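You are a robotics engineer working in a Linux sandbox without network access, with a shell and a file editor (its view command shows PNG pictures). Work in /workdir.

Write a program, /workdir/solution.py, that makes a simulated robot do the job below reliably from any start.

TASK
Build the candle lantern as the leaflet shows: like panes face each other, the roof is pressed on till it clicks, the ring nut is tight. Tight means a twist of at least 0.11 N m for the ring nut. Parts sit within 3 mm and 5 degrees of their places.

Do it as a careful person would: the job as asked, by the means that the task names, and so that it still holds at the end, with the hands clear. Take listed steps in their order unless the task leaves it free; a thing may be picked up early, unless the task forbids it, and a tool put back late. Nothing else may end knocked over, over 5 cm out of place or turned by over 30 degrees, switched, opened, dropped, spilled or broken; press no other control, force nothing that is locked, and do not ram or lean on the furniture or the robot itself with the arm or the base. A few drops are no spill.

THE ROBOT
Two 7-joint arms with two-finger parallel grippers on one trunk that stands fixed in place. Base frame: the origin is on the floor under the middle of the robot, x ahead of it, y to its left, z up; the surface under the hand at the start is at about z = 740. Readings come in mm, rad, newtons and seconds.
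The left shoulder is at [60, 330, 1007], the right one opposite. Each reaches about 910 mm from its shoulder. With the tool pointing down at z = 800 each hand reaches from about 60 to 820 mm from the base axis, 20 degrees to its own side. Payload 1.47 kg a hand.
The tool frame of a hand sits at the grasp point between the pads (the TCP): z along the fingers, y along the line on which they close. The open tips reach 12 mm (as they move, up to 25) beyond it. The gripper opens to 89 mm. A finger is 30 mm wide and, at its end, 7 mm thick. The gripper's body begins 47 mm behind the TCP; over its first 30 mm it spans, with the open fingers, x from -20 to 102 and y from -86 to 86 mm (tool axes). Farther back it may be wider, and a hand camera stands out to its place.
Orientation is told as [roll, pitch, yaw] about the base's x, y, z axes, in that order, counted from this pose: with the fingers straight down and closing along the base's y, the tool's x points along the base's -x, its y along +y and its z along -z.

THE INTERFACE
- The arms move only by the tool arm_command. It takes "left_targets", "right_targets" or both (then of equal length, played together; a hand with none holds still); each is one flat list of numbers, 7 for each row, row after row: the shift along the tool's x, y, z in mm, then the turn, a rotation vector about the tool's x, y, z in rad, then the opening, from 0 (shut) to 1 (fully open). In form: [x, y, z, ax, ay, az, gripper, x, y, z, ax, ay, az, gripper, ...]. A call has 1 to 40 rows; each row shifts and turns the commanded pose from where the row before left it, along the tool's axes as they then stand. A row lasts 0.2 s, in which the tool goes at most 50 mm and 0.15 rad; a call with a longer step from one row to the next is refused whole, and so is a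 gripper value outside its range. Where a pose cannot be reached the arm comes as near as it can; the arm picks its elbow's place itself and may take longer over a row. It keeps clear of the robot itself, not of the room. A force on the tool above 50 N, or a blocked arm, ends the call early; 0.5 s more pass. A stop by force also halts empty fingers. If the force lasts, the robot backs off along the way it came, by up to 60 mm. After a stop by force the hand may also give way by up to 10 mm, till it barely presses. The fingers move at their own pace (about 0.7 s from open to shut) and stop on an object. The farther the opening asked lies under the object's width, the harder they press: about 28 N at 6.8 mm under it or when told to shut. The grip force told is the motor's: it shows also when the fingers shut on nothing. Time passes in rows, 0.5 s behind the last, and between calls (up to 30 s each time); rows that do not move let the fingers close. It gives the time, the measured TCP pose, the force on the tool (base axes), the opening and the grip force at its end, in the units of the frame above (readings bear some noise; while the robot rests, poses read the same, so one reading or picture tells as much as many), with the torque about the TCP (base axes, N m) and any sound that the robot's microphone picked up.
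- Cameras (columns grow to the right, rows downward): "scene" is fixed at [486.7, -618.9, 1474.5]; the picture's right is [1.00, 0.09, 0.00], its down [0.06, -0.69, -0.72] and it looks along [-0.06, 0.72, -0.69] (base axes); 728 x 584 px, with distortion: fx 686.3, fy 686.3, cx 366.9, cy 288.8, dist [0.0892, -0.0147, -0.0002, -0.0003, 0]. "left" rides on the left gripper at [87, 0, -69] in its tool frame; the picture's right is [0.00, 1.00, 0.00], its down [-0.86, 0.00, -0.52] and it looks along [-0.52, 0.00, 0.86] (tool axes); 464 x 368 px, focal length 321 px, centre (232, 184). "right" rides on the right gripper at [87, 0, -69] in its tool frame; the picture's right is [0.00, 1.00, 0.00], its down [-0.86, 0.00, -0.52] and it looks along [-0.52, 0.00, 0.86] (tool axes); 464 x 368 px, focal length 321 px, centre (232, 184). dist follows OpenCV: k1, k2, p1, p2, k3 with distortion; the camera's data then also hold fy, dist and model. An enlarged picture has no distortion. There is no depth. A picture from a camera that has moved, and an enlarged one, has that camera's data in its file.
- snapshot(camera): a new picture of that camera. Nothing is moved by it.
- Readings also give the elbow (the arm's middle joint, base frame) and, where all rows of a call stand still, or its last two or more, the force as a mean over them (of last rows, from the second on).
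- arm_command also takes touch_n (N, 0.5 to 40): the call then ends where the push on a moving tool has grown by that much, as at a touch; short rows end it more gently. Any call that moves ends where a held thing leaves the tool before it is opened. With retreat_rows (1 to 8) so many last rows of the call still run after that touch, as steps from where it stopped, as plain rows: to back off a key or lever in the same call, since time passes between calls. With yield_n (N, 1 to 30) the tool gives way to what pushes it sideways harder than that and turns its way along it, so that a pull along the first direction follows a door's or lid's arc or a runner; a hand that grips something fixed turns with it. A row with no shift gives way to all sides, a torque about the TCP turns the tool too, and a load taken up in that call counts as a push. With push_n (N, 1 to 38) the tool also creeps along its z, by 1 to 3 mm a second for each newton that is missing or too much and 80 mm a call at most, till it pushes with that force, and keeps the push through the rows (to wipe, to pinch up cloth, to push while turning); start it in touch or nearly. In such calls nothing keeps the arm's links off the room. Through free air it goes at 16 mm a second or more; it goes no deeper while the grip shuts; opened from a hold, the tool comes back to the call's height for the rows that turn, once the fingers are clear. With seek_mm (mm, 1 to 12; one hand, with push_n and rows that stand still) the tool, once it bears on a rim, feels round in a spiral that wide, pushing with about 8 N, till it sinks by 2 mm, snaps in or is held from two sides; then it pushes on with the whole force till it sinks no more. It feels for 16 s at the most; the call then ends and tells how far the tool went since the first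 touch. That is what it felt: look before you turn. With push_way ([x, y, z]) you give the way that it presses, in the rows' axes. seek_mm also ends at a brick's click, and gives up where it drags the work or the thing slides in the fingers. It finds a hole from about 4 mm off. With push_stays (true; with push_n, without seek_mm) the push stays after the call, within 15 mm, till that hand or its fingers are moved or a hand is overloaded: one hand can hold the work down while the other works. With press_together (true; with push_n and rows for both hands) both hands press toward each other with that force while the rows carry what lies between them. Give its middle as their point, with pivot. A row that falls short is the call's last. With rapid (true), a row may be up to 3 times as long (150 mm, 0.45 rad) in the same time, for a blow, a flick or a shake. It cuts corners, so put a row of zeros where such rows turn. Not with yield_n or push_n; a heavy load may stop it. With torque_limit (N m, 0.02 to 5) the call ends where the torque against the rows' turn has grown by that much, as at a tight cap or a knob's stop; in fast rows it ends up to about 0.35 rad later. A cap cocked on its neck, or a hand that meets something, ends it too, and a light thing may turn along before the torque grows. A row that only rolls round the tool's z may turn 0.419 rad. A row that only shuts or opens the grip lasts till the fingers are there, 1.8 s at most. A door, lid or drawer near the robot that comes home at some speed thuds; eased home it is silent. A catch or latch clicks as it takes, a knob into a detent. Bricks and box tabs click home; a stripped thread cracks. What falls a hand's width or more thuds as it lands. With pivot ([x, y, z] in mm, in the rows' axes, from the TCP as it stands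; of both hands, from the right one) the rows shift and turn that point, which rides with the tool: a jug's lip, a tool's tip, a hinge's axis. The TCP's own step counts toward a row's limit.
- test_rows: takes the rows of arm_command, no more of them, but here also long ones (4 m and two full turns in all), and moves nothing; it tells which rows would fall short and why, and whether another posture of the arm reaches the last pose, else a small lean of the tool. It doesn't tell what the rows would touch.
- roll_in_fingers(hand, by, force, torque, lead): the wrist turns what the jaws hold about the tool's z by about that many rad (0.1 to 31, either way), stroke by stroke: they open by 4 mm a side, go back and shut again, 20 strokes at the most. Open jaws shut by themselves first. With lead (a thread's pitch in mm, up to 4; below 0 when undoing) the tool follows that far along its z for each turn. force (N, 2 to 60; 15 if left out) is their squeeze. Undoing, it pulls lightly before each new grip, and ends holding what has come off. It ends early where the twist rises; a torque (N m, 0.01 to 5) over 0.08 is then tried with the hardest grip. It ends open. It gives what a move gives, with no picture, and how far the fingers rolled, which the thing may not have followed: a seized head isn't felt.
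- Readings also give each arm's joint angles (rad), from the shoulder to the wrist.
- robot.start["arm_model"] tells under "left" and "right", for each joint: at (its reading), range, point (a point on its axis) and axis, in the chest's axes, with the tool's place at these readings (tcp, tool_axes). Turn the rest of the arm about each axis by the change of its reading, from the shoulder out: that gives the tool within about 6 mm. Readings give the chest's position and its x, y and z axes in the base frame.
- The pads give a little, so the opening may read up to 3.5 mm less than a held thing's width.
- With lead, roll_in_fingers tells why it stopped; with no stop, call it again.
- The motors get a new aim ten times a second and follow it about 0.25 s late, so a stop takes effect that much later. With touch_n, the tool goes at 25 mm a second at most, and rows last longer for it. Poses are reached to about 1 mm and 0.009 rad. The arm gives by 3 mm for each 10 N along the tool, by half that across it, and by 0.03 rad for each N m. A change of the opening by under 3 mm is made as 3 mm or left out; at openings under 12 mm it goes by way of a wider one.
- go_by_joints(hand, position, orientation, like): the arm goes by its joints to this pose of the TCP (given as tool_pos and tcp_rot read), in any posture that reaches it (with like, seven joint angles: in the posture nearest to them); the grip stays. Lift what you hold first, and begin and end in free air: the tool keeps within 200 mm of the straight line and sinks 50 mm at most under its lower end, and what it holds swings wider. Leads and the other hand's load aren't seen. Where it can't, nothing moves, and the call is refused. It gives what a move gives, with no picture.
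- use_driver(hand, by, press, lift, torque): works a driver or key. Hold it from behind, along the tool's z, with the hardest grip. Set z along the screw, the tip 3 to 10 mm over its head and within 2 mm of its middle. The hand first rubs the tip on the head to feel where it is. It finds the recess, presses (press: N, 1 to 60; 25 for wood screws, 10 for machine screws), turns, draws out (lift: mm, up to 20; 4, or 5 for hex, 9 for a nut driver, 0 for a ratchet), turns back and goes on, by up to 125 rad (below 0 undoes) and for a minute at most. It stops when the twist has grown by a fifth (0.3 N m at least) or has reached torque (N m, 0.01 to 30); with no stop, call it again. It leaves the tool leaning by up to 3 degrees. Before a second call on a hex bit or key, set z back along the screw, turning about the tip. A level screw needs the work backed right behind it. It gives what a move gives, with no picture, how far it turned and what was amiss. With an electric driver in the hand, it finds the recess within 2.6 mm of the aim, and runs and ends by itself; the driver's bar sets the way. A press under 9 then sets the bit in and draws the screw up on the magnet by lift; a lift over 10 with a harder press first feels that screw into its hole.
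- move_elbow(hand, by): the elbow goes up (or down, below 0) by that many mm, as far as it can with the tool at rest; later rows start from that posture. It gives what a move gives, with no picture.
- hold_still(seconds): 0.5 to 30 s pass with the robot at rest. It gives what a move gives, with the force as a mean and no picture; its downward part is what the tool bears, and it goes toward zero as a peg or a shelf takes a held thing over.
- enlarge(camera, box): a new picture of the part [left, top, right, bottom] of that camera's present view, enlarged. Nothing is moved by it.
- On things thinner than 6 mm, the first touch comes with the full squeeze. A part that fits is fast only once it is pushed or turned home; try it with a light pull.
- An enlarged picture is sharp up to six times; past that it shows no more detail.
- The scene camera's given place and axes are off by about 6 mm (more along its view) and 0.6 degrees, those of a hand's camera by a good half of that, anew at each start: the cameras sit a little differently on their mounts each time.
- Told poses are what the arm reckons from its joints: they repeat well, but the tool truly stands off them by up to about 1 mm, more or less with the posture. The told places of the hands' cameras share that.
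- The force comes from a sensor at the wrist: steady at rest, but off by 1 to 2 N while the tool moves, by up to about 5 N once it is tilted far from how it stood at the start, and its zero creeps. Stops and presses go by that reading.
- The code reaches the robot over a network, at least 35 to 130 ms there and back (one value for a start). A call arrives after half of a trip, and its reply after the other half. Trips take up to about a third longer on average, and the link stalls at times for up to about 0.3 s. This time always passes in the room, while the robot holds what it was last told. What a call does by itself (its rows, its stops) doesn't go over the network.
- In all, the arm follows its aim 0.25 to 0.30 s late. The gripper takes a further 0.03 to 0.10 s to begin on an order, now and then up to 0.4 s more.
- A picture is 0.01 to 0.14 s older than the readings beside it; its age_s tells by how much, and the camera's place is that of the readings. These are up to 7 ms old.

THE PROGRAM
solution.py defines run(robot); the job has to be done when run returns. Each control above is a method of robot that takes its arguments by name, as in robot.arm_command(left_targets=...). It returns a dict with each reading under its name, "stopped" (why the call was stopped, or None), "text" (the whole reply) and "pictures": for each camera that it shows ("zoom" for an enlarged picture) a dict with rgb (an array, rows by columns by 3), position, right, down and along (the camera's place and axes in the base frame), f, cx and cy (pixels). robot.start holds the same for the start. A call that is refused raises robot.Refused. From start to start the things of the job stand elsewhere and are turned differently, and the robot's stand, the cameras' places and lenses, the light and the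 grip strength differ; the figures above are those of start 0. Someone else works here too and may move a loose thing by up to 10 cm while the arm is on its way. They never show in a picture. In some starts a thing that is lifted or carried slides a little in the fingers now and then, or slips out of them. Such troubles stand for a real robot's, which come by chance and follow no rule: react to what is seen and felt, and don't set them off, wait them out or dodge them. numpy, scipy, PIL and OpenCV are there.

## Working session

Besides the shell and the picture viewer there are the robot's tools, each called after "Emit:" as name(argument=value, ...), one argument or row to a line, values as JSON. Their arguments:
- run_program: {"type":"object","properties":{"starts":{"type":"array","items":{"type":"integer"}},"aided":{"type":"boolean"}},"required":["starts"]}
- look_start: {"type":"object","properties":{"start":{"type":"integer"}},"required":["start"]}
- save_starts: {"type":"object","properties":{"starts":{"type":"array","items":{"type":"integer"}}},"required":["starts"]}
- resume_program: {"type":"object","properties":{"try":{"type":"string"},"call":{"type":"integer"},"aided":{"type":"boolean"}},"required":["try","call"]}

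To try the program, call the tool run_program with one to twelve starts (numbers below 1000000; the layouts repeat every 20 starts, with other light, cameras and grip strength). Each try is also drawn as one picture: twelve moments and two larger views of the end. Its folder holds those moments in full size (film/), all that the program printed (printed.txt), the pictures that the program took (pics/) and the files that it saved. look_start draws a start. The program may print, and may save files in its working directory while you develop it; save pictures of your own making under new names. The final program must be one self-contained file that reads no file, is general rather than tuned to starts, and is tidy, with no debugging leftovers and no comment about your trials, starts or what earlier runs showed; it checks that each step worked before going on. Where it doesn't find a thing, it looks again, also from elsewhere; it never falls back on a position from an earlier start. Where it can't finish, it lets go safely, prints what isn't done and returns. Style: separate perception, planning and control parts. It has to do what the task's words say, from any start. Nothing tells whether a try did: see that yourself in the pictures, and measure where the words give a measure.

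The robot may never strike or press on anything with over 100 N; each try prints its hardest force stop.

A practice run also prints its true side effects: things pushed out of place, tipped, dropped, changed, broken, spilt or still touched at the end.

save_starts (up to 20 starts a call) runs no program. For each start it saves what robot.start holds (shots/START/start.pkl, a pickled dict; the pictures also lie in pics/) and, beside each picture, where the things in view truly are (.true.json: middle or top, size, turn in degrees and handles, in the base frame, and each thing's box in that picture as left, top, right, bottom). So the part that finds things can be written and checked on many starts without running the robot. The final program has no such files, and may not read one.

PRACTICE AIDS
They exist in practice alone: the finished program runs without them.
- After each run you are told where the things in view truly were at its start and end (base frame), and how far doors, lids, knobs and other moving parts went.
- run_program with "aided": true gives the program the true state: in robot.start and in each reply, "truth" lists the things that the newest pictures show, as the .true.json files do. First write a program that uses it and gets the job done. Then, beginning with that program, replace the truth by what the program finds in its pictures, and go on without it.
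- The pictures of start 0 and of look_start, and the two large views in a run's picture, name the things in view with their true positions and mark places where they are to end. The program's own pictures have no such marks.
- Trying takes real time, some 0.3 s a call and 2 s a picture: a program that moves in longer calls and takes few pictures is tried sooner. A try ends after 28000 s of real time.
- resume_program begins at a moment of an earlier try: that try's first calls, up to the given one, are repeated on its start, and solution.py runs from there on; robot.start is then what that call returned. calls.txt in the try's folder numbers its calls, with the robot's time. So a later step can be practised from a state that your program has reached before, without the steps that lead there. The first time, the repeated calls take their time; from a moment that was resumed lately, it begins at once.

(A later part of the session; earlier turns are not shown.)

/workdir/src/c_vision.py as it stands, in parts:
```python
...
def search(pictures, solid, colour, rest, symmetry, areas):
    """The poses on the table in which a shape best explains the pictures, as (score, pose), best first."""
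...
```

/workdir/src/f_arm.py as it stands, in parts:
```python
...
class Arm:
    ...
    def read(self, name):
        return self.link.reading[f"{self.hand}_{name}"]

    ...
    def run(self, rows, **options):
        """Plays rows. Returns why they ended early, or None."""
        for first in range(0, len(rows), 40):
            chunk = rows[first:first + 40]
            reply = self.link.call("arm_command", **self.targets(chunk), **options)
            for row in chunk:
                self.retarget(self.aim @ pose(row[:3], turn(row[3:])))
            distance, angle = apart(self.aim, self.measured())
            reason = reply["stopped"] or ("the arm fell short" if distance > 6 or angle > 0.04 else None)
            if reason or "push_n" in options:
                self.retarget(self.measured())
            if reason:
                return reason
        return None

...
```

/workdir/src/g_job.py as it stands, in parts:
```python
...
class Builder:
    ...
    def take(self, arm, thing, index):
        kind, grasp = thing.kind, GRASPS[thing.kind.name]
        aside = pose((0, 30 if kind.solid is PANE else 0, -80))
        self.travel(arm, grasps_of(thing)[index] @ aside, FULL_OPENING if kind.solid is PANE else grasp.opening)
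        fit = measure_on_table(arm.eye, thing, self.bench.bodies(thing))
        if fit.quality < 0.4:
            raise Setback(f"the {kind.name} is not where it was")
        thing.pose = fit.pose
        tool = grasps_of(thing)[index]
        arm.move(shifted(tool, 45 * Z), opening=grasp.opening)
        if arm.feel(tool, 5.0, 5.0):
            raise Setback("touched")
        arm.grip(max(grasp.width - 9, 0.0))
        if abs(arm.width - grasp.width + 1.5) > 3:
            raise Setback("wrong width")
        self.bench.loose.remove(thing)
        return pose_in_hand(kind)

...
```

```bash
cd /workdir && cat > dev/lg.py <<'E'
import sys,re
# lg.py run [from [to]] : compact log
t=open(f'runs/{sys.argv[1]}/log.txt').read().split('\n'); a=int(sys.argv[2]) if len(sys.argv)>2 else 0; b=int(sys.argv[3]) if len(sys.argv)>3 else 9999
only=len(sys.argv)>4; n=0
for l in t:
    m=re.match(r'(\d+) ',l)
    if m: n=int(m.group(1))
    if not a<=n<=b: continue
    if m and re.search(r' (enlarge|snapshot) |every row is in',l): continue
    if m and only and 'STOP' not in l and 'heard' not in l: continue
    l=l.replace('arm_command','').replace('np.float64','').replace('np.int64','').replace("; the commanded pose is now the measured one","").replace('measure_','').replace('      # ','# ')
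    l=re.sub(r"'stopped in row[^}]*",'',l); l=re.sub(r' +',' ',l).replace(', ',' ').replace('-0.0 ','0 ').replace('0.0 ','0 ')
    print(l[:230])
E
python3 dev/lg.py 007_start0 23 125
```

```text
# options [((80.7) 'left' (2)) ((76.8) 'right' (2))]
27 34.1 Lx15 [386.4 95.1 857.6] [-0.002 0.005 0.527] F[0.2 0.2 0.5] T[-0.02 0.02 -0.02] w58.0/0.1 q7 -1.998
# fit on_table brass q0.99 n174 d[-0.45 -0.11 0.51] r[ 0. 0. -0.] at[387.38 95.22 740.51] yaw-0.0
29 35.2 Lx2 [386.5 94.8 822.7] [0 0.005 0.527] F[0.1 0.1 0.2] T[-0.02 0.01 -0.01] w58.0/0 q7 -1.998
30 37.5 {'touch_n': 5.0} Lx9 [387.3 94.5 777.2] [0 0.005 0.527] F[-0.1 0.3 0.1] T[-0.03 -0.02 -0.01] w58.0/0.1 q7 -2.0
31 38.9 Lx2 [387.4 94.2 778.3] [-0.002 0.005 0.527] F[0.2 0 1.6] T[-0.05 0.02 0.0] w40.4/23.5 q7 -2.0
32 41.9 Lx12 [504.9 10.3 905.3] [-0.003 -0.002 0.58] F[0.1 0.1 -0.4] T[-0.01 0.02 -0.01] w40.4/23.8 q7 -1.932
# fit in_hand brass q0.99 n150 d[-0.59 0.02 1.23] r[-0. -0.49 -0. ] at[505.76 10.77 867.23] yaw33.3
# in hand [ 0.91 0.02 -1.23]
# fit lantern dark q0.89 n276 d[ 0.65 -0.78 -0.2 ] r[-0. 0. -0.53] at[506. 10.61 739.8 ] yaw32.9
35 44.0 Lx7 [505.8 9.1 797.0] [-0.003 0.007 0.571] F[0.1 0 -0.3] T[0 0.01 -0.02] w40.4/23.7 q7 -1.958
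36 45.0 Lx2 [505.0 10.4 796.7] [0 0.016 0.579] F[0.1 0 -0.3] T[0 0 -0.01] w40.4/23.9 q7 -1.957
37 45.9 Lx2 [506.1 10.3 796.6] [0.004 0.003 0.571] F[0.2 0.2 -0.2] T[-0.02 0.03 -0.01] w40.4/23.7 q7 -1.951
# fit in_hand brass q1.00 n151 d[ 0.06 0.01 -0.32] r[-0. 0.39 0. ] at[506.42 10.72 758.84] yaw32.8
# in hand [ 0.59 0.03 -0.92]
# fit lantern dark q1.00 n288 d[ 0.35 0.22 -0.32] r[-0. 0. 0.03] at[506.35 10.82 739.48] yaw32.9
40 47.1 Lx2 [506.0 10.8 793.7] [-0.002 -0.005 0.571] F[0.2 0.2 -0.3] T[-0.03 0.03 -0.01] w40.4/23.4 q7 -1.946
41 48.1 Lx2 [506.1 10.7 792.1] [0.004 0.004 0.579] F[0.1 0.2 -0.4] T[-0.02 0.01 -0.01] w40.4/23.7 q7 -1.944
42 49.0 Lx2 [506.2 9.8 793.5] [0.003 0.004 0.571] F[0.2 0.3 -0.4] T[-0.04 0.03 -0.01] w40.4/23.8 q7 -1.951
43 52.2 {'touch_n': 5.0} Lx17 [505.8 10.3 784.3] [0.003 0.004 0.571] F[0 0.2 0.3] T[-0.02 0.01 -0.02] w40.4/23.4 q7 -1.95 STOP stopped in row 13 (left hand): the force on the tool changed by as much as was asked; the commanded pos
# contact cup True [-0.3 -0. 7.06]
44 53.3 Lx2 [505.8 10.3 784.3] [0.003 0.004 0.571] F[0 0 0.1] T[0 0 -0.02] w54.4/0 q7 -1.95
45 54.5 Lx3 [505.8 9.9 855.1] [0.002 0.002 0.571] F[0.3 0 0.2] T[-0.01 0.04 -0.01] w54.4/0.1 q7 -1.944
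# ===== candle
49 test_rows Rx4 {'right hand would fall short': 'row 2 3 4 (row 2: the arm would meet the other arm; short by 21.0 mm and 0.035 rad; another posture of the arm reaches the last pose)'}
50 test_rows Rx3 {'right hand would fall short': 'row 1 2 3 (row 1: the arm would meet the other arm; short by 21.0 mm and 0.017 rad; another posture of the arm reaches the last pose)'}
51 test_rows Rx4 {'right hand would fall short': 'row 2 3 4 (row 2: the arm would meet the other arm; short by 21.0 mm and 0.035 rad; another posture of the arm reaches the last pose)'}
52 test_rows Rx3 {'right hand would fall short': 'row 1 2 3 (row 1: the arm would meet the other arm; short by 21.0 mm and 0.017 rad; another posture of the arm reaches the last pose)'}
53 test_rows Rx4 {'right hand would fall short': 'row 2 3 4 (row 2: the arm would meet the other arm; short by 23.0 mm and 0.052 rad; another posture of the arm reaches the last pose)'}
54 test_rows Rx3 {'right hand would fall short': 'row 1 2 3 (row 1: the arm would meet the other arm; short by 19.0 mm and 0.017 rad; another posture of the arm reaches the last pose)'}
# options [((91.0) 'left' (0))]
55 57.2 Lx8 [355.5 22.3 875.8] [-0.002 -0.004 0.002] F[0.1 0.3 0.2] T[-0.05 0.02 -0.01] w51.1/0 q7 -2.337
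# fit on_table pale q0.92 n167 d[ 0.03 0.43 -0.1 ] r[ 0. -0. -0.] at[356.73 20.73 739.9 ] yaw-0.0
57 58.3 Lx2 [356.2 20 840.3] [-0.002 -0.002 0.002] F[0.3 0.1 0.2] T[-0.01 0.05 -0.01] w51.1/0 q7 -2.32
58 60.6 {'touch_n': 5.0} Lx9 [356.6 20.3 795.5] [-0.002 -0.004 0.003] F[0.2 0.1 0.3] T[-0.02 0.03 -0.01] w51.1/0.1 q7 -2.297
59 62.3 Lx2 [356.6 20.2 795.6] [-0.002 -0.004 0.002] F[0.3 0.1 0.3] T[-0.02 0.04 -0.01] w34.0/27.5 q7 -2.295
60 65.3 Lx12 [506.6 10.7 923.5] [-0.004 -0.005 0.576] F[0.3 0.2 -0.4] T[-0.03 0.04 -0.01] w33.1/26.6 q7 -1.937
# fit in_hand pale q0.96 n127 d[0.56 0.01 1.73] r[-0. -0.29 -0. ] at[506.75 10.59 865.39] yaw33.1
# in hand [-0.27 0.01 -1.73]
# fit lantern dark q0.86 n294 d[-0.37 -0.08 0.38] r[-0. 0. -0.03] at[505.98 10.74 739.86] yaw32.9
63 67.3 Lx6 [507.1 10.9 839.5] [-0.004 0.002 0.576] F[0.1 0.2 -0.2] T[-0.04 0.02 -0.01] w33.1/27.0 q7 -1.936
64 68.2 Lx2 [505.9 10.8 840.8] [0 0.008 0.578] F[0.1 0.5 -0.2] T[-0.08 0.01 0.0] w33.1/26.6 q7 -1.941
65 69.2 Lx2 [506.7 10.9 839.6] [-0.004 0.002 0.567] F[0.3 0.2 -0.1] T[-0.04 0.04 -0.01] w33.1/26.6 q7 -1.944
# fit in_hand pale q0.93 n130 d[ 0.71 0.01 -0.43] r[-0. -0.56 -0. ] at[506.41 10.51 781.93] yaw32.6
# in hand [-0.41 0.03 -1.3 ]
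# fit lantern dark q0.95 n263 d[ 0.14 -0.14 0.35] r[-0. 0. 0.04] at[506.12 10.6 740.21] yaw32.9
68 70.3 Lx2 [506.8 10.9 836.0] [0 0.01 0.567] F[0.1 0.3 -0.1] T[-0.05 0 -0.01] w33.1/26.7 q7 -1.951
69 71.3 Lx2 [507.5 11.3 837.4] [0.003 0.018 0.576] F[0.2 0.1 -0.2] T[-0.01 0.02 -0.01] w33.1/26.3 q7 -1.95
70 72.3 Lx2 [507.5 11.4 837.1] [0.003 0.018 0.576] F[0.2 0.1 -0.2] T[-0.01 0.02 -0.02] w33.1/26.4 q7 -1.95
71 74.6 {'touch_n': 4.0} Lx9 [507.3 11.8 827.4] [-0.007 0.014 0.576] F[0.2 0.1 -0.4] T[-0.02 0.02 -0.01] w33.1/26.6 q7 -1.95
72 76.2 {'touch_n': 8.0} Lx5 [507.0 11.7 811.6] [-0.007 0.014 0.576] F[0.2 0.3 -0.3] T[-0.05 0.03 -0.01] w33.1/27.2 q7 -1.95
73 78.5 {'touch_n': 5.0} Lx13 [507.4 11.6 807.7] [-0.007 0.014 0.576] F[0.1 0.4 0.4] T[-0.04 0.03 -0.01] w33.1/26.6 q7 -1.948 STOP stopped in row 8 (left hand): the force on the tool changed by as much as was asked; the commanded 
# contact candle True [ 0.4 -0.24 9.83]
74 79.6 Lx2 [507.4 11.6 807.6] [-0.007 0.014 0.576] F[0.2 0.3 0.1] T[-0.05 0.03 -0.01] w48.4/0 q7 -1.948
75 80.8 Lx3 [507.6 11.8 879.0] [-0.005 0.016 0.576] F[0.2 0.4 0.0] T[-0.06 0.02 -0.02] w48.4/0 q7 -1.946
# ===== orange pane
79 test_rows Rx4 {'right hand would fall short': 'row 2 3 4 (row 2: the arm would meet the other arm; short by 294.0 mm and 0.262 rad; no clear posture reaches the last pose from here; it does with the tool turned by [0.035 -0.262
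80 test_rows Rx6 {'right hand would fall short': 'row 3 4 5 6 (row 3: the arm would meet the other arm; short by 149.0 mm and 0.524 rad; no clear posture reaches the last pose from here; it does with the tool turned by [0.209 -0.1
# options [((84.1) 'left' (0))]
81 83.4 Lx9 [473.0 266.3 918.3] [0.005 0.002 0.005] F[0.2 0.2 0.1] T[-0.02 0.03 -0.01] w88.3/0.1 q7 -2.967
# fit on_table orange q0.66 n154 d[-0.73 0.35 -0.66] r[-0. -0. -0.05] at[474.15 236.37 745.34] yaw-0.1
83 84.7 Lx3 [473.2 236.1 882.5] [0.005 0.003 0.002] F[0.3 0.3 0.1] T[-0.04 0.03 -0.01] w24.0/0 q7 -2.908
84 87.0 {'touch_n': 5.0} Lx9 [473.3 236.0 837.4] [0.005 0.003 0.003] F[0.2 0.3 0.3] T[-0.05 0.02 -0.01] w24.0/0.1 q7 -2.913
85 88.4 Lx2 [473.3 236.0 837.4] [0.005 0.003 0.002] F[0.1 0 0.3] T[-0.05 0.01 0.0] w2.9/24.9 q7 -2.915
86 91.8 Lx14 [480.8 48.9 960.1] [0.002 -0.002 0.576] F[0.2 0.3 -0.4] T[-0.04 0.02 -0.01] w2.9/25.3 q7 -1.958
# fit in_hand orange q0.97 n75 d[-0.75 -0.06 0.3 ] r[-0. -0.78 -0. ] at[482.59 50.24 868.36] yaw33.1
# in hand [ 1.99 -0.06 -0.3 ]
# fit lantern dark q0.93 n320 d[-0.39 0.25 -0.93] r[0. 0. 0.03] at[505.74 10.86 739.28] yaw33.0
89 92.9 Lx2 [479.7 48.4 946.7] [0.007 0.009 0.576] F[0 0.1 -0.5] T[-0.02 0 -0.01] w2.9/24.9 q7 -1.962
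90 93.9 Lx2 [479.4 49.5 945.5] [-0.002 0.012 0.576] F[0.1 0.3 -0.5] T[-0.05 0.02 -0.01] w2.9/24.7 q7 -1.97
91 94.9 Lx2 [480.8 49.7 946.4] [0.003 0.021 0.576] F[0.1 0.2 -0.4] T[-0.04 0.02 -0.02] w2.9/24.5 q7 -1.977
# fit in_hand orange q0.87 n76 d[-0.03 -0. 0.31] r[-0. -0.01 -0. ] at[480.8 50.01 854.33] yaw33.1
# in hand [ 2.04 -0.06 -0.6 ]
# fit lantern dark q0.93 n326 d[0.23 0.05 0.05] r[0. 0. 0.03] at[505.96 10.91 739.33] yaw33.0
94 96.0 Lx2 [480.9 49.6 943.8] [0.003 0.021 0.576] F[0.2 0.3 -0.4] T[-0.04 0.03 -0.01] w2.9/24.9 q7 -1.977
95 97.0 Lx2 [480.7 48.4 943.8] [-0.002 0.012 0.576] F[0 0.3 -0.5] T[-0.05 0 -0.01] w2.9/24.6 q7 -1.97
96 97.9 Lx2 [479.6 49.5 942.5] [-0.002 0.014 0.576] F[0.1 0.1 -0.5] T[-0.01 0.01 -0.01] w2.9/25.6 q7 -1.97
97 100.3 {'touch_n': 4.0} Lx9 [479.9 49.2 934.3] [-0.002 0.012 0.576] F[0.6 0.4 0.0] T[-0.01 -0.01 -0.01] w2.9/24.5 q7 -1.969
98 105.5 {'touch_n': 8.0} Lx23 [480.3 49.6 846.0] [0 0.014 0.576] F[0.1 0 -0.4] T[0.01 0.01 -0.02] w2.9/24.6 q7 -1.97
99 107.5 {'touch_n': 5.0} Lx13 [480.7 49.4 843.6] [-0.002 0.013 0.576] F[0.1 0.1 0.5] T[0 -0.02 -0.01] w2.9/24.4 q7 -1.969 STOP stopped in row 7 (left hand): the force on the tool changed by as much as was asked; the commanded pos
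# contact orange pane True [ 0.6 45.8 12.2]
100 108.6 Lx2 [480.6 49.4 843.5] [-0.002 0.013 0.576] F[0.2 0.2 0.0] T[-0.02 0.03 -0.01] w16.8/0.1 q7 -1.969
101 109.8 Lx3 [480.4 49.4 913.5] [-0.002 0.011 0.576] F[0.1 0.1 0.1] T[-0.01 0 -0.01] w16.8/0.1 q7 -1.974
# ===== orange pane
# options [((89.0) 'left' (0))]
105 112.6 Lx9 [473.9 318.6 917.0] [0 0.004 -0.002] F[0.1 0.2 0.0] T[-0.03 0 -0.02] w88.8/0 q7 -3.06
# fit on_table orange q0.63 n155 d[-0.53 0.39 -0.66] r[-0. -0. -0.03] at[473.92 288.05 745.34] yaw-0.0
107 113.8 Lx3 [473.4 288.1 881.1] [0.002 0.005 0.0] F[0.4 0.3 0.2] T[-0.04 0.05 -0.02] w23.6/0.1 q7 -3.014
108 116.2 {'touch_n': 5.0} Lx9 [473.6 288.3 836.2] [0 0.005 0.0] F[0.1 0.2 0.2] T[-0.03 0.01 -0.01] w23.6/0.1 q7 -3.058
109 117.6 Lx2 [473.5 288.3 836.0] [0 0.005 0.0] F[0 0.2 0.1] T[-0.05 0.04 -0.01] w2.9/25.0 q7 -3.058
110 121.8 Lx18 [530.9 -27.7 958.6] [-0.005 0.004 0.57] F[0.3 0.3 -0.4] T[-0.05 0.04 -0.02] w2.9/25.4 q7 -1.969
# fit in_hand orange q1.00 n75 d[ 0.08 -0.03 -0.57] r[ 0. -1.42 -0. ] at[532.81 -26.98 867.75] yaw32.8
# in hand [ 2.18 -0.03 0.6 ]
# fit lantern dark q0.91 n373 d[-0.76 -0.3 0.16] r[-0. 0. 0.09] at[505.2 10.61 739.49] yaw33.1
113 122.9 Lx2 [529.9 -27.9 944.7] [0.004 0.024 0.579] F[0.2 0.2 -0.4] T[-0.03 0.02 -0.02] w2.9/25.2 q7 -1.972
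114 123.9 Lx2 [530.9 -27.6 945.9] [-0.005 0.028 0.579] F[0.1 0.4 -0.5] T[-0.06 0.01 -0.02] w2.9/24.9 q7 -1.977
115 124.8 Lx2 [530.1 -27.7 946.0] [0.004 0.024 0.571] F[0.2 0.3 -0.5] T[-0.04 0.02 -0.02] w2.9/24.3 q7 -1.981
# fit in_hand orange q0.92 n76 d[ 0.63 -0.02 -0.16] r[ 0. -0.4 -0. ] at[529.97 -27.47 855.3 ] yaw32.7
# in hand [ 2.19 -0.05 0.77]
# fit lantern dark q0.91 n380 d[0.18 0.5 0.34] r[-0. 0. 0.01] at[505.38 11.11 739.82] yaw33.1
118 126.0 Lx2 [531.1 -27.6 942.6] [0.004 0.024 0.571] F[0.1 0.3 -0.3] T[-0.04 0.01 -0.02] w2.9/24.9 q7 -1.983
119 126.9 Lx2 [530.7 -26.8 941.8] [0 0.037 0.579] F[0 0.1 -0.5] T[-0.01 0 -0.01] w2.9/24.9 q7 -1.983
120 127.9 Lx2 [532.0 -26.7 943.0] [0 0.037 0.579] F[0 0.2 -0.5] T[-0.03 -0.02 -0.02] w2.9/25.1 q7 -1.984
121 130.3 {'touch_n': 4.0} Lx9 [530.7 -27.0 934.1] [-0.002 0.037 0.579] F[0.3 0.1 -0.3] T[-0.03 0.03 -0.02] w2.9/25.0 q7 -1.984
122 135.2 {'touch_n': 8.0} Lx22 [530.8 -27.9 846.4] [0 0.026 0.578] F[-0.3 -0.2 0.8] T[0.19 -0.28 -0.06] w2.9/25.4 q7 -2.002
123 137.6 {'touch_n': 5.0} Lx14 [531.0 -28.5 842.9] [-0.002 0.026 0.579] F[-0.2 -0.2 0.9] T[0.18 -0.27 -0.01] w2.9/25.2 q7 -2.0 STOP stopped in row 9 (left hand): the force on the tool changed by as much as was asked; the commande
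# contact orange pane True [ -0.33 -47.4 12.38]
124 138.7 Lx2 [530.2 -27.9 842.4] [-0.003 0.033 0.58] F[0.3 0.5 0.0] T[-0.07 0.03 -0.02] w16.8/0 q7 -2.007
125 139.9 Lx3 [530.9 -27.7 912.8] [-0.005 0.033 0.58] F[0.3 0.1 0.2] T[0 0.04 -0.03] w16.8/0 q7 -1.986
```

```bash
cd /workdir && python3 dev/lg.py 007_start0 178 240 | grep -v "would fall"; echo; python3 dev/lg.py 007_start1 23 240 x | grep -v "would fall\|in hand\|options"| cut -c1-200; python3 dev/lg.py 007_start4 78 90
```

```text
# options [((85.1) 'left' (0))]
182 202.0 Lx9 [454.1 -145.0 880.3] [-0.003 0.003 1.459] F[0.1 0.1 0.2] T[-0.02 0 -0.02] w64.0/0 q7 -0.782
# fit on_table dark q1.00 n294 d[ 0.42 -0.29 -0.14] r[ 0. 0. -0.4] at[ 454.67 -145.86 739.86] yaw83.0
184 203.2 Lx2 [455.2 -146.3 845.0] [-0.005 -0.001 1.45] F[-0.1 0 0.4] T[0 -0.02 -0.02] w64.0/0.1 q7 -0.796
185 205.6 {'touch_n': 5.0} Lx9 [455.8 -146.6 799.9] [-0.004 -0.001 1.45] F[0.1 0.1 0.1] T[-0.02 0.01 -0.02] w64.0/0 q7 -0.792
186 207.5 Lx2 [455.6 -146.1 800.0] [-0.003 0.002 1.452] F[-0.4 0.4 0.3] T[0.08 -0.03 0.03] w43.9/27.7 q7 -0.794
187 210.8 Lx14 [505.1 9.7 927.9] [-0.005 -0.002 0.586] F[0 0 -1.3] T[0 -0.02 -0.02] w43.9/27.7 q7 -1.901
# fit in_hand dark q0.78 n224 d[-0.51 0.22 -0.55] r[-0. -0.18 0. ] at[505.88 10.1 868.05] yaw33.7
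# in hand [0.7 0.22 0.55]
# fit lantern dark q0.98 n93 d[ 0.18 0.59 -0.26] r[-0. 0. 0.25] at[505.62 10.55 739.18] yaw33.6
190 212.0 Lx2 [505.2 10.7 913.6] [-0.006 -0.002 0.588] F[0.2 0.2 -1.1] T[-0.03 0.02 -0.02] w43.9/27.9 q7 -1.899
191 213.2 Lx2 [505.5 9.3 914.1] [-0.002 0.005 0.588] F[0.1 0.3 -1.2] T[-0.04 0.01 -0.02] w43.9/27.5 q7 -1.902
192 214.1 Lx2 [505.1 10.6 913.9] [-0.002 0.005 0.588] F[0.2 0.2 -0.9] T[-0.03 0.02 -0.02] w43.9/27.6 q7 -1.904
# fit in_hand dark q0.82 n223 d[-0.26 0.1 -0.04] r[-0. 0.31 0. ] at[505.23 11.02 854.08] yaw33.8
# in hand [0.64 0.32 0.59]
# fit lantern dark q0.99 n93 d[-0.21 -0.01 -0.41] r[-0. 0. 0.03] at[505.4 10.53 738.77] yaw33.6
195 215.3 Lx2 [505.4 10.5 910.3] [0.007 0.002 0.588] F[0.1 0.1 -1.1] T[-0.01 0 -0.01] w43.9/27.5 q7 -1.897
196 216.2 Lx2 [503.9 9.3 910.5] [-0.005 -0.002 0.588] F[0.2 0.2 -1.2] T[-0.04 0.01 -0.02] w43.9/27.3 q7 -1.895
197 217.2 Lx2 [505.3 9.5 910.9] [0.004 -0.007 0.587] F[0 0.1 -1.2] T[-0.02 0 -0.01] w43.9/27.3 q7 -1.89
198 220.4 {'touch_n': 5.0} Lx20 [505.6 9.5 901.5] [0.002 -0.005 0.588] F[0 0.1 0.4] T[-0.04 0.05 -0.01] w43.9/27.6 q7 -1.89 STOP stopped in row 13 (left hand): the force on the tool changed by as much as was asked; the commanded p
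# contact roof True [ 0.53 -0.53 102.92]
199 222.2 {'push_n': 10} Lx6 [505.9 9.6 901.2] [-0.002 -0.005 0.588] F[-3.5 2.9 8.6] T[-0.05 0.16 0.0] w43.9/27.2 q7 -1.892
# pushed 10 [ 0.84 -0.85 102.62] t: 222.2
left_tool_pos: [505.9 9.6 901.2]
left_tcp_rot: [-0.002 -0.005 0.588]
left_contact_force: [-3.5 2.9 8.6]
left_mean force: [-2.98 2.57 7.42]
left_ft_torque: [-0.05 0.16 0.0]
left_grip_width: 43.9
left_finger_force: 27.2
left_joint angles: [0.504 0.326 0.134 1.82 -0.056 0.997 -1.892]
left_elbow: [182.1 254.9 1268.1]
right_tool_pos: [339.7 -470.3 1020.4]
right_tcp_rot: [0.002 0.248 -0.595]
right_contact_force: [-0.3 0.5 -0.2]
right_mean force: [-0.18 0.5 -0.13]
right_ft_torque: [-0.07 -0.03 0.02]
right_grip_width: 88.8
right_finger_force: 0.1
right_joint angles: [0.937 -0.895 -0.995 2.162 -0.539 1.752 -2.363]
right_elbow: [-29.0 -526.0 1213.0]
left joints allow a turn about the tool's z of: [1.222 -5.585]
chest position: [-0.1 0.2 1007.0]
chest axes: [[1.0 0 0.0002] [0 1.0 -0.0001] [-0.0002 0.0001 1.0]]
200 224.0 {'push_n': 20} Lx6 [506.1 9.6 901.0] [-0.002 -0.007 0.588] F[-7.4 4.6 19.0] T[0.12 0.28 0.05] w43.9/27.5 q7 -1.888
# pushed 20 [ 1.12 -0.96 102.42] t: 224.0
left_tool_pos: [506.1 9.6 901.0]
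left_tcp_rot: [-0.002 -0.007 0.588]
left_contact_force: [-7.4 4.6 19.0]
left_mean force: [-6.78 4.51 17.32]
left_ft_torque: [0.12 0.28 0.05]
left_grip_width: 43.9
left_finger_force: 27.5
left_joint angles: [0.504 0.326 0.134 1.82 -0.059 0.995 -1.888]
left_elbow: [182.1 254.9 1268.1]
right_tool_pos: [339.4 -470.3 1020.5]
right_tcp_rot: [0.002 0.248 -0.595]
right_contact_force: [0 0.6 0.2]
right_mean force: [-0.17 0.47 -0.13]
right_ft_torque: [-0.09 0 0.03]
right_grip_width: 88.8
right_finger_force: 0.1
right_joint angles: [0.937 -0.895 -0.995 2.162 -0.539 1.752 -2.363]
right_elbow: [-29.0 -526.0 1213.0]
left joints allow a turn about the tool's z of: [1.222 -5.585]
chest position: [-0.4 0.2 1007.0]
chest axes: [[1.0 0 0.0005] [0 1.0 -0.0001] [-0.0005 0.0001 1.0]]
201 225.7 {'push_n': 30} Lx6 [505.8 9.7 898.4] [0 -0.012 0.588] F[-10.4 7.6 27.0] T[0.28 0.29 0.03] w43.9/27.3 q7 -1.885 {'heard': 'snap'}
# pushed 30 [ 1.23 -0.59 99.83] t: 225.7
left_tool_pos: [505.8 9.7 898.4]
left_tcp_rot: [0 -0.012 0.588]
left_contact_force: [-10.4 7.6 27.0]
left_mean force: [-9.12 6.64 25.6]
left_ft_torque: [0.28 0.29 0.03]
left_grip_width: 43.9
left_finger_force: 27.3
left_joint angles: [0.506 0.33 0.134 1.826 -0.065 0.986 -1.885]
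left_elbow: [182.9 254.0 1267.0]
right_tool_pos: [339.4 -470.3 1020.6]
right_tcp_rot: [0.002 0.246 -0.595]
right_contact_force: [-0.1 0.4 -0.1]
right_mean force: [-0.14 0.49 -0.1]
right_ft_torque: [-0.06 0 0.02]
right_grip_width: 88.8
right_finger_force: 0.0
right_joint angles: [0.937 -0.895 -0.995 2.162 -0.539 1.752 -2.363]
right_elbow: [-29.0 -526.0 1213.0]
left joints allow a turn about the tool's z of: [1.222 -5.585]
chest position: [-0.9 0.3 1007.1]
chest axes: [[1.0 0 0.0007] [0 1.0 -0.0002] [-0.0007 0.0002 1.0]]
heard: snap
202 227.5 {'push_n': 38} Lx6 [507.1 9.0 897.9] [-0.002 -0.009 0.588] F[-10.6 9.2 35.4] T[0.31 0.57 -0.02] w43.9/27.9 q7 -1.888
# pushed 38 [ 1.74 -2.02 99.32] t: 227.5
left_tool_pos: [507.1 9.0 897.9]
left_tcp_rot: [-0.002 -0.009 0.588]
left_contact_force: [-10.6 9.2 35.4]
left_mean force: [-11.97 9.34 34.98]
left_ft_torque: [0.31 0.57 -0.02]
left_grip_width: 43.9
left_finger_force: 27.9
left_joint angles: [0.503 0.335 0.136 1.819 -0.063 0.988 -1.888]
left_elbow: [184.0 254.0 1266.9]
right_tool_pos: [339.2 -470.2 1020.7]
right_tcp_rot: [0.002 0.246 -0.595]
right_contact_force: [0 0.4 -0.1]
right_mean force: [-0.14 0.49 -0.07]
right_ft_torque: [-0.06 0.02 0.03]
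right_grip_width: 88.8
right_finger_force: 0.1
right_joint angles: [0.937 -0.895 -0.995 2.162 -0.539 1.752 -2.363]
right_elbow: [-29.0 -526.0 1213.0]
left joints allow a turn about the tool's z of: [1.222 -5.585]
chest position: [-1.0 0.3 1007.1]
chest axes: [[1.0 0 0.0009] [0 1.0 -0.0002] [-0.0009 0.0002 1.0]]
203 229.5 Lx2 [507.0 9.3 897.8] [-0.002 -0.005 0.588] F[0.1 0.1 0.1] T[-0.02 0 0.0] w58.0/0 q7 -1.89
204 230.7 Lx3 [505.7 9.8 944.4] [-0.002 -0.005 0.588] F[0.2 0 0.1] T[0.01 0.02 -0.02] w58.0/0 q7 -1.895
# SETBACK roof the left hand was stopped on its way (the arm fell short)
206 231.9 Lx2 [505.6 9.8 944.1] [-0.002 -0.005 0.583] F[0.1 0.1 0.2] T[-0.01 0.01 -0.02] w78.0/0 q7 -1.901
207 233.1 Lx3 [505.2 9.3 1004.5] [-0.002 -0.005 0.583] F[-0.1 0.1 0.2] T[0 -0.01 -0.02] w78.0/0.1 q7 -1.904
# ===== cowl
# options [((89.6) 'left' (0))]
216 236.5 Lx11 [331.3 -97.7 842.3] [0.003 0 -0.007] F[0.3 0 0.2] T[0.01 0.04 -0.02] w72.0/0 q7 -2.037
# fit on_table copper q1.00 n195 d[-0.37 -0.19 -0.16] r[ 0. 0. -0.] at[333.51 -98.57 739.84] yaw-0.0
218 237.6 Lx2 [332.4 -97.6 807.4] [0.004 0 -0.005] F[0.1 0 0.0] T[0 0.01 -0.02] w72.0/0.1 q7 -2.009
219 240 {'touch_n': 5.0} Lx9 [332.8 -97.5 762.1] [0.004 0 -0.005] F[-0.1 0.1 0.4] T[-0.01 -0.02 -0.01] w72.0/0.1 q7 -1.986
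220 241.6 Lx2 [332.9 -97.7 762.4] [0.004 0 -0.005] F[0.3 -0.1 0.3] T[0.01 0.03 -0.02] w55.2/27.6 q7 -1.986
221 245.4 Lx16 [505.6 10.7 957.5] [0.004 0 0.581] F[0.2 0 -0.1] T[0 0.02 -0.01] w54.4/26.4 q7 -1.897
# fit in_hand copper q0.99 n177 d[-0.61 -0.01 -0.82] r[0. 0.15 0. ] at[506.02 11.1 934.97] yaw33.4
# in hand [ 0.55 -0.01 0.82]
# fit lantern dark q0.71 n224 d[-1.31 -3.1 1.34] r[-0. 0. -0.22] at[504.09 7.44 740.11] yaw33.4
224 246.6 Lx2 [503.5 6.9 944.9] [0.005 0 0.581] F[0.1 0.1 -0.2] T[-0.02 0.02 -0.02] w54.4/26.4 q7 -1.887
225 247.5 Lx2 [503.8 7.2 946.0] [0 -0.007 0.581] F[0.4 0.2 -0.2] T[-0.03 0.06 -0.01] w54.4/26.4 q7 -1.883
# fit in_hand copper q1.00 n176 d[ 0.04 0. -0.07] r[ 0. 0.04 -0. ] at[504.36 7.59 923.54] yaw33.4
# in hand [ 0.49 -0. 0.89]
# fit lantern dark q0.68 n217 d[-1.52 -0.95 0.04] r[-0. 0. 0.03] at[502.57 6.49 740.15] yaw33.4
228 248.7 Lx2 [502.9 5.9 942.5] [0 -0.007 0.581] F[0 0.2 0.0] T[-0.04 0.01 -0.01] w54.4/25.9 q7 -1.88
229 249.6 Lx2 [502.1 7.0 942.7] [0 -0.007 0.581] F[0.2 0.2 -0.3] T[-0.03 0.03 -0.01] w54.4/26.4 q7 -1.88
230 250.6 Lx2 [502.1 5.8 942.5] [-0.003 0.004 0.581] F[-0.1 0.2 -0.1] T[-0.02 -0.02 -0.01] w54.4/25.8 q7 -1.89
231 252.6 {'touch_n': 4.0} Lx9 [502.0 5.4 938.8] [-0.003 0.004 0.581] F[0 0 0.5] T[0.01 0.01 -0.01] w54.4/26.1 q7 -1.888 STOP stopped in row 7 (left hand): the force on the tool changed by as much as was asked; the commanded pose 
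# contact cowl True [ -0.67 -0.67 176.18]
232 253.8 Lx2 [502.0 5.4 938.8] [-0.003 0.004 0.581] F[0.1 -0.1 0.2] T[0.01 0 -0.02] w69.6/0.1 q7 -1.888 {'heard': 'thud'}
233 254.9 Lx3 [502.0 5.3 1008.8] [-0.003 0.004 0.581] F[0.2 0 0.3] T[-0.01 0.02 -0.01] w69.6/0.1 q7 -1.894
235 258.4 Lx14 [337.7 469.9 1020.7] [-0.002 0.242 0.604] F[0.4 -0.1 0.3] T[0.02 0.04 -0.03] w69.6/0 q7 -2.883


# fit on_table brass q0.99 n174 d[-0.23 -0.05 0.03] r[-0. 0. 0.] at[335.74 177.54 740.03] yaw0.0
# fit in_hand brass q0.93 n147 d[ 0.3 -0.01 0.16] r[0. 0.29 0. ] at[ 434.56 -140.09 867.6 ] yaw19.9
# fit lantern dark q0.80 n271 d[-0.01 0.24 -0.57] r[-0. 0. 1.76] at[ 434.89 -139.11 739.43] yaw21.8
# fit in_hand brass q1.00 n146 d[ 0.09 0.03 -0.21] r[-0. 0.12 -0. ] at[ 434.59 -138.71 759.01] yaw21.6
# fit lantern dark q0.99 n249 d[ 1.17 0.63 -0.49] r[-0. 0. 0.04] at[ 436.06 -138.48 738.94] yaw21.8
41 55.0 {'touch_n': 5.0} Lx17 [436.4 -138.2 782.8] [-0.002 -0.009 0.377] F[-0.3 0 0.8] T[-0.02 -0.04 -0.01] w40.0/22.6 q7 -1.848 STOP stopped in row 12 (left hand): the force on the tool changed by as
# contact cup True [0.1 0.09 7.07]
# ===== candle
# fit on_table pale q1.00 n166 d[ 0.36 -0.09 -0.2 ] r[ 0. -0. 0.] at[321.1 78.36 739.8 ] yaw0.0
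# fit in_hand pale q0.83 n132 d[ 0.31 -0.03 0.15] r[ 0. -0.9 0. ] at[ 436.44 -139.07 866.49] yaw21.8
# fit lantern dark q0.76 n288 d[-1.13 -0.54 0.46] r[-0. 0. -0.04] at[ 434.94 -139.02 739.4 ] yaw21.8
# fit in_hand pale q0.92 n134 d[ 0.48 0. -0.36] r[-0. -0.36 -0. ] at[ 435.33 -138.88 781.85] yaw21.8
# fit lantern dark q0.71 n256 d[0.97 0.45 0.11] r[-0. 0. -0.] at[ 435.9 -138.57 739.51] yaw21.8
71 86.0 {'touch_n': 5.0} Lx14 [436.8 -138.6 805.7] [0.002 0.028 0.38] F[-0.2 0 0.3] T[0 -0.09 0.0] w34.1/27.1 q7 -1.871 STOP stopped in row 9 (left hand): the force on the tool changed by as much as w
# contact candle True [-0.31 -0.28 10.05]
# ===== orange pane
# fit on_table orange q0.64 n154 d[ 1.21 -0.16 -0.6 ] r[-0. 0. -0.19] at[423.57 136.24 745.4 ] yaw-0.2
# fit in_hand orange q0.86 n74 d[-0.08 -0.01 -0.52] r[-0. -0.47 -0. ] at[419.09 -95.29 867.28] yaw21.4
# fit lantern dark q0.86 n317 d[-1.03 -0.47 -0.75] r[-0. 0. 0.06] at[ 434.87 -139.04 738.76] yaw21.8
# fit in_hand orange q0.85 n74 d[ 0.61 0.01 -0.48] r[-0. -0.21 0. ] at[417.12 -96.42 853.85] yaw21.9
# fit lantern dark q0.83 n334 d[-0.09 0.03 -0.01] r[-0. 0. 0.04] at[ 434.78 -139.01 738.76] yaw21.9
97 118.0 {'touch_n': 5.0} Lx14 [417.3 -96.7 842.8] [0 0.01 0.382] F[0.1 0.2 1.5] T[0.05 -0.11 0.0] w2.8/25.6 q7 -1.852 STOP stopped in row 6 (left hand): the force on the tool changed by as much as wa
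# contact orange pane True [-0.8 45.78 13.6 ]
# ===== orange pane
# fit on_table orange q0.65 n153 d[ 0.78 0.18 -0.62] r[-0. 0. -0.24] at[423.56 188.16 745.38] yaw-0.2
# fit in_hand orange q1.00 n72 d[-0.57 -0.01 -0.77] r[-0. -1.46 -0. ] at[ 454.82 -180.33 866.95] yaw21.9
# fit lantern dark q0.88 n359 d[-1.04 -0.39 -0.74] r[-0. 0. 0.67] at[ 433.73 -139.41 738.01] yaw22.5
# fit in_hand orange q0.99 n73 d[ 0.36 0.01 -0.44] r[-0. -0.18 0. ] at[ 450.97 -181.38 852.56] yaw22.6
# fit lantern dark q0.86 n376 d[-0.08 0.07 0.73] r[-0. 0. 0.04] at[ 433.65 -139.34 738.74] yaw22.6
121 148.8 {'touch_n': 5.0} Lx13 [450.7 -182.7 842.9] [0.002 0.021 0.394] F[-0.2 -0.5 0.8] T[0.12 -0.36 0.02] w2.8/25.2 q7 -1.784 STOP stopped in row 6 (left hand): the force on the tool changed by as 
# contact orange pane True [ 0.03 -46.4 13.92]
# ===== green pane
# fit on_table green q0.62 n154 d[ 2.19 -0.23 -0.68] r[-0. 0. -0.16] at[423.71 32.22 745.32] yaw-0.2
# fit in_hand green q0.70 n71 d[-0.39 0.03 -0.7 ] r[-0. -1.64 0. ] at[ 390.44 -153.23 868.4 ] yaw112.9
# fit lantern dark q0.80 n328 d[ 0.86 -1.27 -0.05] r[-0. 0. 0.04] at[ 434.52 -140.6 738.69] yaw22.6
# fit in_hand green q0.78 n72 d[ 0.43 -0.02 -0.48] r[ 0. -0.15 -0. ] at[ 392.16 -158.88 854.54] yaw112.9
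# fit lantern dark q0.84 n330 d[-0.14 0.27 -0.03] r[-0. 0. -0.02] at[ 434.38 -140.33 738.66] yaw22.6
147 181.5 {'touch_n': 5.0} Lx13 [391.2 -158.5 843.2] [0.002 0.026 1.962] F[0.9 -1.9 1.0] T[0.33 0.13 0.0] w2.8/24.8 q7 -0.161 STOP stopped in row 5 (left hand): the force on the tool changed by as muc
# contact green pane True [-47.04 0.29 14.28]
# ===== green pane
# fit on_table green q0.93 n42 d[-1.14 0.12 -0. ] r[ 0. -0. 0.36] at[421.21 84.52 746. ] yaw0.4
# fit in_hand green q0.68 n72 d[-1.04 -0.03 -0.25] r[ 0. -1.08 -0. ] at[ 476.65 -120.2 866.5 ] yaw112.8
# fit lantern dark q0.77 n355 d[-0.72 -0.71 0.39] r[-0. 0. -0.09] at[ 433.66 -141.04 739.04] yaw22.5
# fit in_hand green q0.83 n71 d[-0.84 0.03 -0.11] r[-0. -0.8 0. ] at[ 475.11 -122.34 853.6 ] yaw112.8
# fit lantern dark q0.74 n374 d[-0.09 -0.09 -0.01] r[-0. 0. 0.05] at[ 433.57 -141.13 739.04] yaw22.5
173 216.2 {'touch_n': 5.0} Lx14 [476.9 -125.7 842.6] [0 0.021 1.967] F[-0.2 0 0.7] T[0.05 -0.08 -0.02] w2.8/24.4 q7 -0.316 STOP stopped in row 6 (left hand): the force on the tool changed by as much a
# contact green pane True [45.93 0.59 12.46]
# ===== roof
# fit on_table dark q1.00 n293 d[ 0.27 0.41 -0.94] r[-0. 0. 1.09] at[ 279.93 -227.24 739.06] yaw4.5
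# fit in_hand dark q0.87 n225 d[-1.25 0.24 -0.18] r[-0. 0.54 0. ] at[ 434.61 -140.33 867.58] yaw22.6
# fit lantern dark q0.81 n95 d[-0.14 0.42 -0.24] r[-0. 0. -0.11] at[ 433.43 -140.71 738.8 ] yaw22.4
# fit in_hand dark q0.86 n224 d[ 0.06 0.04 -0.05] r[-0. -0.01 -0. ] at[ 433.28 -140.62 854.63] yaw22.6
# fit lantern dark q0.89 n95 d[-0.1 0.01 -0.49] r[-0. 0. -0.01] at[ 433.33 -140.7 738.31] yaw22.4
198 242.3 {'touch_n': 5.0} Lx20 [432.8 -141.2 900.9] [-0.005 -0.007 0.394] F[-0.3 -0.6 0.4] T[0.06 -0.01 0.0] w44.0/27.5 q7 -1.709 STOP stopped in row 15 (left hand): the force on the tool changed by 
# contact roof True [ 0.39 -0.27 102.42]
# pushed 10 [ 0.65 -0.38 102.32] t: 244.2
left_tool_pos: [433.0 -141.3 900.8]
left_tcp_rot: [-0.004 -0.009 0.392]
left_contact_force: [-2.4 2.9 8.2]
left_mean force: [-2.13 2.41 7.39]
left_ft_torque: [0.19 0.1 -0.05]
left_grip_width: 44.0
left_finger_force: 27.2
left_joint angles: [0.595 0.525 0.389 1.562 -0.223 1.093 -1.709]
left_elbow: [205.1 208.0 1235.9]
right_tool_pos: [339.6 -469.8 1019.9]
right_tcp_rot: [0.003 0.25 -0.599]
right_contact_force: [-0.2 -0.1 -0.1]
right_mean force: [-0.13 -0.11 -0.07]
right_ft_torque: [0.03 -0.03 0.0]
right_grip_width: 88.7
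right_finger_force: 0.0
right_joint angles: [1.044 -1.026 -1.005 2.149 -0.618 1.833 -2.255]
right_elbow: [-21.0 -556.1 1183.0]
left joints allow a turn about the tool's z of: [1.571 -5.061]
chest position: [0 0.1 1007.0]
chest axes: [[1.0 0 0.0002] [0 1.0 -0.0001] [-0.0002 0.0001 1.0]]
# pushed 20 [ 0.75 -0.58 102.12] t: 246.1
left_tool_pos: [433.1 -141.6 900.6]
left_tcp_rot: [-0.002 -0.011 0.391]
left_contact_force: [-4.7 6.7 19.3]
left_mean force: [-4.13 5.81 16.93]
left_ft_torque: [0.3 0.05 -0.04]
left_grip_width: 44.0
left_finger_force: 27.7
left_joint angles: [0.597 0.529 0.389 1.557 -0.227 1.096 -1.709]
left_elbow: [206.0 207.1 1235.0]
right_tool_pos: [339.5 -469.6 1020.0]
right_tcp_rot: [0.003 0.25 -0.599]
right_contact_force: [-0.1 -0.1 0.0]
right_mean force: [-0.1 -0.13 -0.09]
right_ft_torque: [0.03 -0.01 0.0]
right_grip_width: 88.7
right_finger_force: 0.0
right_joint angles: [1.044 -1.026 -1.005 2.149 -0.618 1.833 -2.255]
right_elbow: [-21.0 -556.1 1183.0]
left joints allow a turn about the tool's z of: [1.745 -5.061]
chest position: [-0.2 0.2 1007.0]
chest axes: [[1.0 0 0.0004] [0 1.0 -0.0003] [-0.0004 0.0003 1.0]]
201 248.0 {'push_n': 30} Lx6 [433.6 -142.0 897.9] [-0.002 -0.012 0.393] F[-7.1 10.5 27.2] T[0.39 0.09 0.02] w44.0/27.9 q7 -1.703 {'heard': 'snap'}
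# pushed 30 [ 1.12 -1.14 99.42] t: 248.0
left_tool_pos: [433.6 -142.0 897.9]
left_tcp_rot: [-0.002 -0.012 0.393]
left_contact_force: [-7.1 10.5 27.2]
left_mean force: [-6.65 9.75 25.71]
left_ft_torque: [0.39 0.09 0.02]
left_grip_width: 44.0
left_finger_force: 27.9
left_joint angles: [0.599 0.534 0.387 1.559 -0.23 1.091 -1.703]
left_elbow: [206.9 205.8 1234.1]
right_tool_pos: [339.3 -469.5 1020.1]
right_tcp_rot: [0.004 0.248 -0.599]
right_contact_force: [-0.1 -0.3 -0.1]
right_mean force: [-0.09 -0.15 -0.11]
right_ft_torque: [0.04 0 -0.01]
right_grip_width: 88.7
right_finger_force: 0.1
right_joint angles: [1.044 -1.026 -1.005 2.149 -0.618 1.833 -2.255]
right_elbow: [-21.0 -556.1 1183.0]
left joints allow a turn about the tool's z of: [1.745 -5.411]
chest position: [-0.4 0.4 1007.0]
chest axes: [[1.0 0 0.0006] [0 1.0 -0.0004] [-0.0006 0.0004 1.0]]
heard: snap
# pushed 38 [ 1.06 -1.62 99.12] t: 249.9
left_tool_pos: [433.9 -142.4 897.6]
left_tcp_rot: [-0.002 -0.009 0.393]
left_contact_force: [-8.4 13.3 36.9]
left_mean force: [-8.3 12.86 34.98]
left_ft_torque: [0.54 0.35 -0.01]
left_grip_width: 44.0
left_finger_force: 28.2
left_joint angles: [0.597 0.538 0.389 1.553 -0.23 1.091 -1.705]
left_elbow: [206.9 205.8 1234.1]
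right_tool_pos: [339.1 -469.4 1020.2]
right_tcp_rot: [0.004 0.248 -0.599]
right_contact_force: [-0.1 0 0.0]
right_mean force: [-0.06 -0.13 -0.1]
right_ft_torque: [0.01 -0.01 -0.01]
right_grip_width: 88.7
right_finger_force: 0.1
right_joint angles: [1.044 -1.026 -1.005 2.149 -0.618 1.833 -2.255]
right_elbow: [-21.0 -556.1 1183.0]
left joints allow a turn about the tool's z of: [1.745 -5.411]
chest position: [-0.7 0.5 1006.9]
chest axes: [[1.0 0 0.0007] [0 1.0 -0.0005] [-0.0007 0.0005 1.0]]
# SETBACK roof the left hand was stopped on its way (the arm fell short)
# ===== cowl
# fit on_table copper q0.99 n195 d[-0.07 -0.19 -0.57] r[ 0. 0. -0.] at[291.23 -7.99 739.43] yaw-0.0
# fit in_hand copper q0.95 n173 d[-1.24 -0.02 -0.15] r[ 0. 0.41 -0. ] at[ 433.75 -140.09 933.39] yaw22.4
# fit lantern dark q0.87 n209 d[ 1.14 -1.22 1.24] r[-0. 0. -0.01] at[ 434.46 -141.92 739.55] yaw22.4
# fit in_hand copper q0.99 n175 d[ 0.04 0. -0.07] r[ 0. 0.02 -0. ] at[ 433.97 -141.84 922.36] yaw22.4
# fit lantern dark q0.90 n208 d[ 0.13 -0.11 0.05] r[-0. 0. 0.05] at[ 434.6 -142.03 739.61] yaw22.5
235 284.5 {'touch_n': 5.0} Lx13 [433.4 -142.7 919.2] [-0.002 -0.005 0.391] F[-0.2 -0.4 0.6] T[0.04 -0.03 0.0] w53.9/27.4 q7 -1.702 STOP stopped in row 9 (left hand): the force on the tool changed by a
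# contact cowl True [ -0.22 -0.23 156.46]

78 test_rows Lx3 {'left hand would fall short': "row 1 2 3 (row 1: the arm would meet the robot's body; short by 176.0 mm and 0.227 rad; no clear posture reaches the last pose from here; it does with the tool turned by [-0.087 -0.
79 test_rows Lx4 {'left hand would fall short': 'row 2 3 4 (row 2: the arm would meet the other arm; short by 128.0 mm and 0.262 rad; no clear posture reaches the last pose from here; it does with the tool turned by [0.489 -0.175 
80 test_rows Lx4 {'left hand would fall short': 'row 2 3 4 (row 2: the arm would meet the other arm; short by 55.0 mm and 0.14 rad; no clear posture reaches the last pose from here; it does with the tool turned by [-0.244 0.087 0.
81 test_rows Lx3 {'left hand would fall short': "row 1 2 3 (row 1: the arm would meet the robot's body; short by 237.0 mm and 0.297 rad; no clear posture reaches the last pose from here; it does with the tool turned by [-0.489 0.1
82 test_rows Lx5 {'left hand would fall short': "row 2 3 4 5 (row 2: the arm would meet the robot's body; short by 137.0 mm and 0.681 rad; no clear posture reaches the last pose from here; it does with the tool turned by [-0.227 -
83 test_rows Lx5 {'left hand would fall short': "row 2 3 4 5 (row 2: the arm would meet the robot's body; short by 166.0 mm and 0.716 rad; no clear posture reaches the last pose from here; it does with the tool turned by [0.227 -0
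# options [((70.8) 'right' (0))]
86 85.8 Rx9 [470.4 244.3 916.0] [0 0 -0.039] F[0.2 0 0.3] T[0.01 0.02 0.01] w88.4/0 q7 -2.166 {'right hand out of reach approached as far as the arm can': 'row 7 (row 7: the arm is stretched; short by 23.0 mm and 0.035 rad)'}
# SETBACK orange pane the right hand was stopped on its way (the arm fell short)
88 86.9 Rx2 [470.3 244.2 916.1] [0 0 -0.039] F[0.2 -0.2 0.1] T[0.03 0.02 0.01] w88.4/0.1 q7 -2.166
89 87.7 Rx3 [469.8 243.0 921.0] [0 0 -0.039] F[0 0.1 0.2] T[-0.02 0 -0.01] w88.4/0.1 q7 -2.166 {'right hand out of reach approached as far as the arm can': 'row 1 (row 1: the arm is stretched; short by 25.0 mm and 0 rad)'}
# Traceback (most recent call last):
 File "solution.py" line 1105 in build
 self.set_in(arm thing.kind self.take(arm thing index) seat)
 ~~~~~~~~~^^^^^^^^^^^^^^^^^^^
 File "solution.py" line 1049 in take
 self.travel(arm grasps_of(thing)[index] @ aside FULL_OPENING if kind.solid is PANE else grasp.opening)
 ~~~~~~~~~~~^^^^^^^^^^^^^^^^^^^^^^^^^^^^^^^^^^^^^^^^^^^^^^^^^^^^^^^^^^^^^^^^^^^^^^^^^^^^^^^^^^^^^^^^^^^^^
 File "solution.py" line 999 in travel
 arm.move(up across down opening=opening step=30 if cargo else 45.0)
 ~~~~~~~~^^^^^^^^^^^^^^^^^^^^^^^^^^^^^^^^^^^^^^^^^^^^^^^^^^^^^^^^^^^^^^^^^
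 File "solution.py" line 958 in move
 raise Setback(f"the {self.hand} hand was stopped on its way ({reason})")
<run_path>.Setback: the right hand was stopped on its way (the arm fell short)

During handling of the above exception another exception occurred:

Traceback (most recent call last):
 File "solution.py" line 1169 in run
 try: _run(Dbg(robot))
 ~~~~^^^^^^^^^^^^
 File "solution.py" line 1120 in run
 Builder(robot).build()
 ~~~~~~~~~~~~~~~~~~~~^^
 File "solution.py" line 1113 in build
 arm.move(shifted(arm.aim 60 * Z))
 ~~~~~~~~^^^^^^^^^^^^^^^^^^^^^^^^^^
 File "solution.py" line 958 in move
 raise Setback(f"the {self.hand} hand was stopped on its way ({reason})")
<run_path>.Setback: the right hand was stopped on its way (the arm fell short)
```

```bash
cd /workdir && cat dev/mont.py; ls runs/007_start0/fit* | wc -l; F=(runs/007_start0/fit*); python3 dev/mont.py view/a.png 4 1 ${F[0]} ${F[1]} ${F[2]} ${F[4]} ${F[6]} ${F[9]} ${F[10]} ${F[11]} ${F[12]} ${F[13]} ${F[29]} ${F[30]} ${F[31]} ${F[32]} ${F[33]} ${F[34]}
```

```text
import sys
from PIL import Image, ImageDraw
out=sys.argv[1]; cols=int(sys.argv[2]); sc=float(sys.argv[3]); fs=sys.argv[4:]
ims=[Image.open(f).convert('RGB') for f in fs]
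ims=[i.resize((int(i.width*sc),int(i.height*sc)),Image.LANCZOS) for i in ims]
w=max(i.width for i in ims); h=max(i.height for i in ims)
W=Image.new('RGB',(w*cols,h*((len(ims)+cols-1)//cols)))
for k,i in enumerate(ims):
    ImageDraw.Draw(i).text((2,2),'/'.join(fs[k].split('/')[-2:]),fill=(0,255,255))
    W.paste(i,(w*(k%cols),h*(k//cols)))
W.save(out)
40
```

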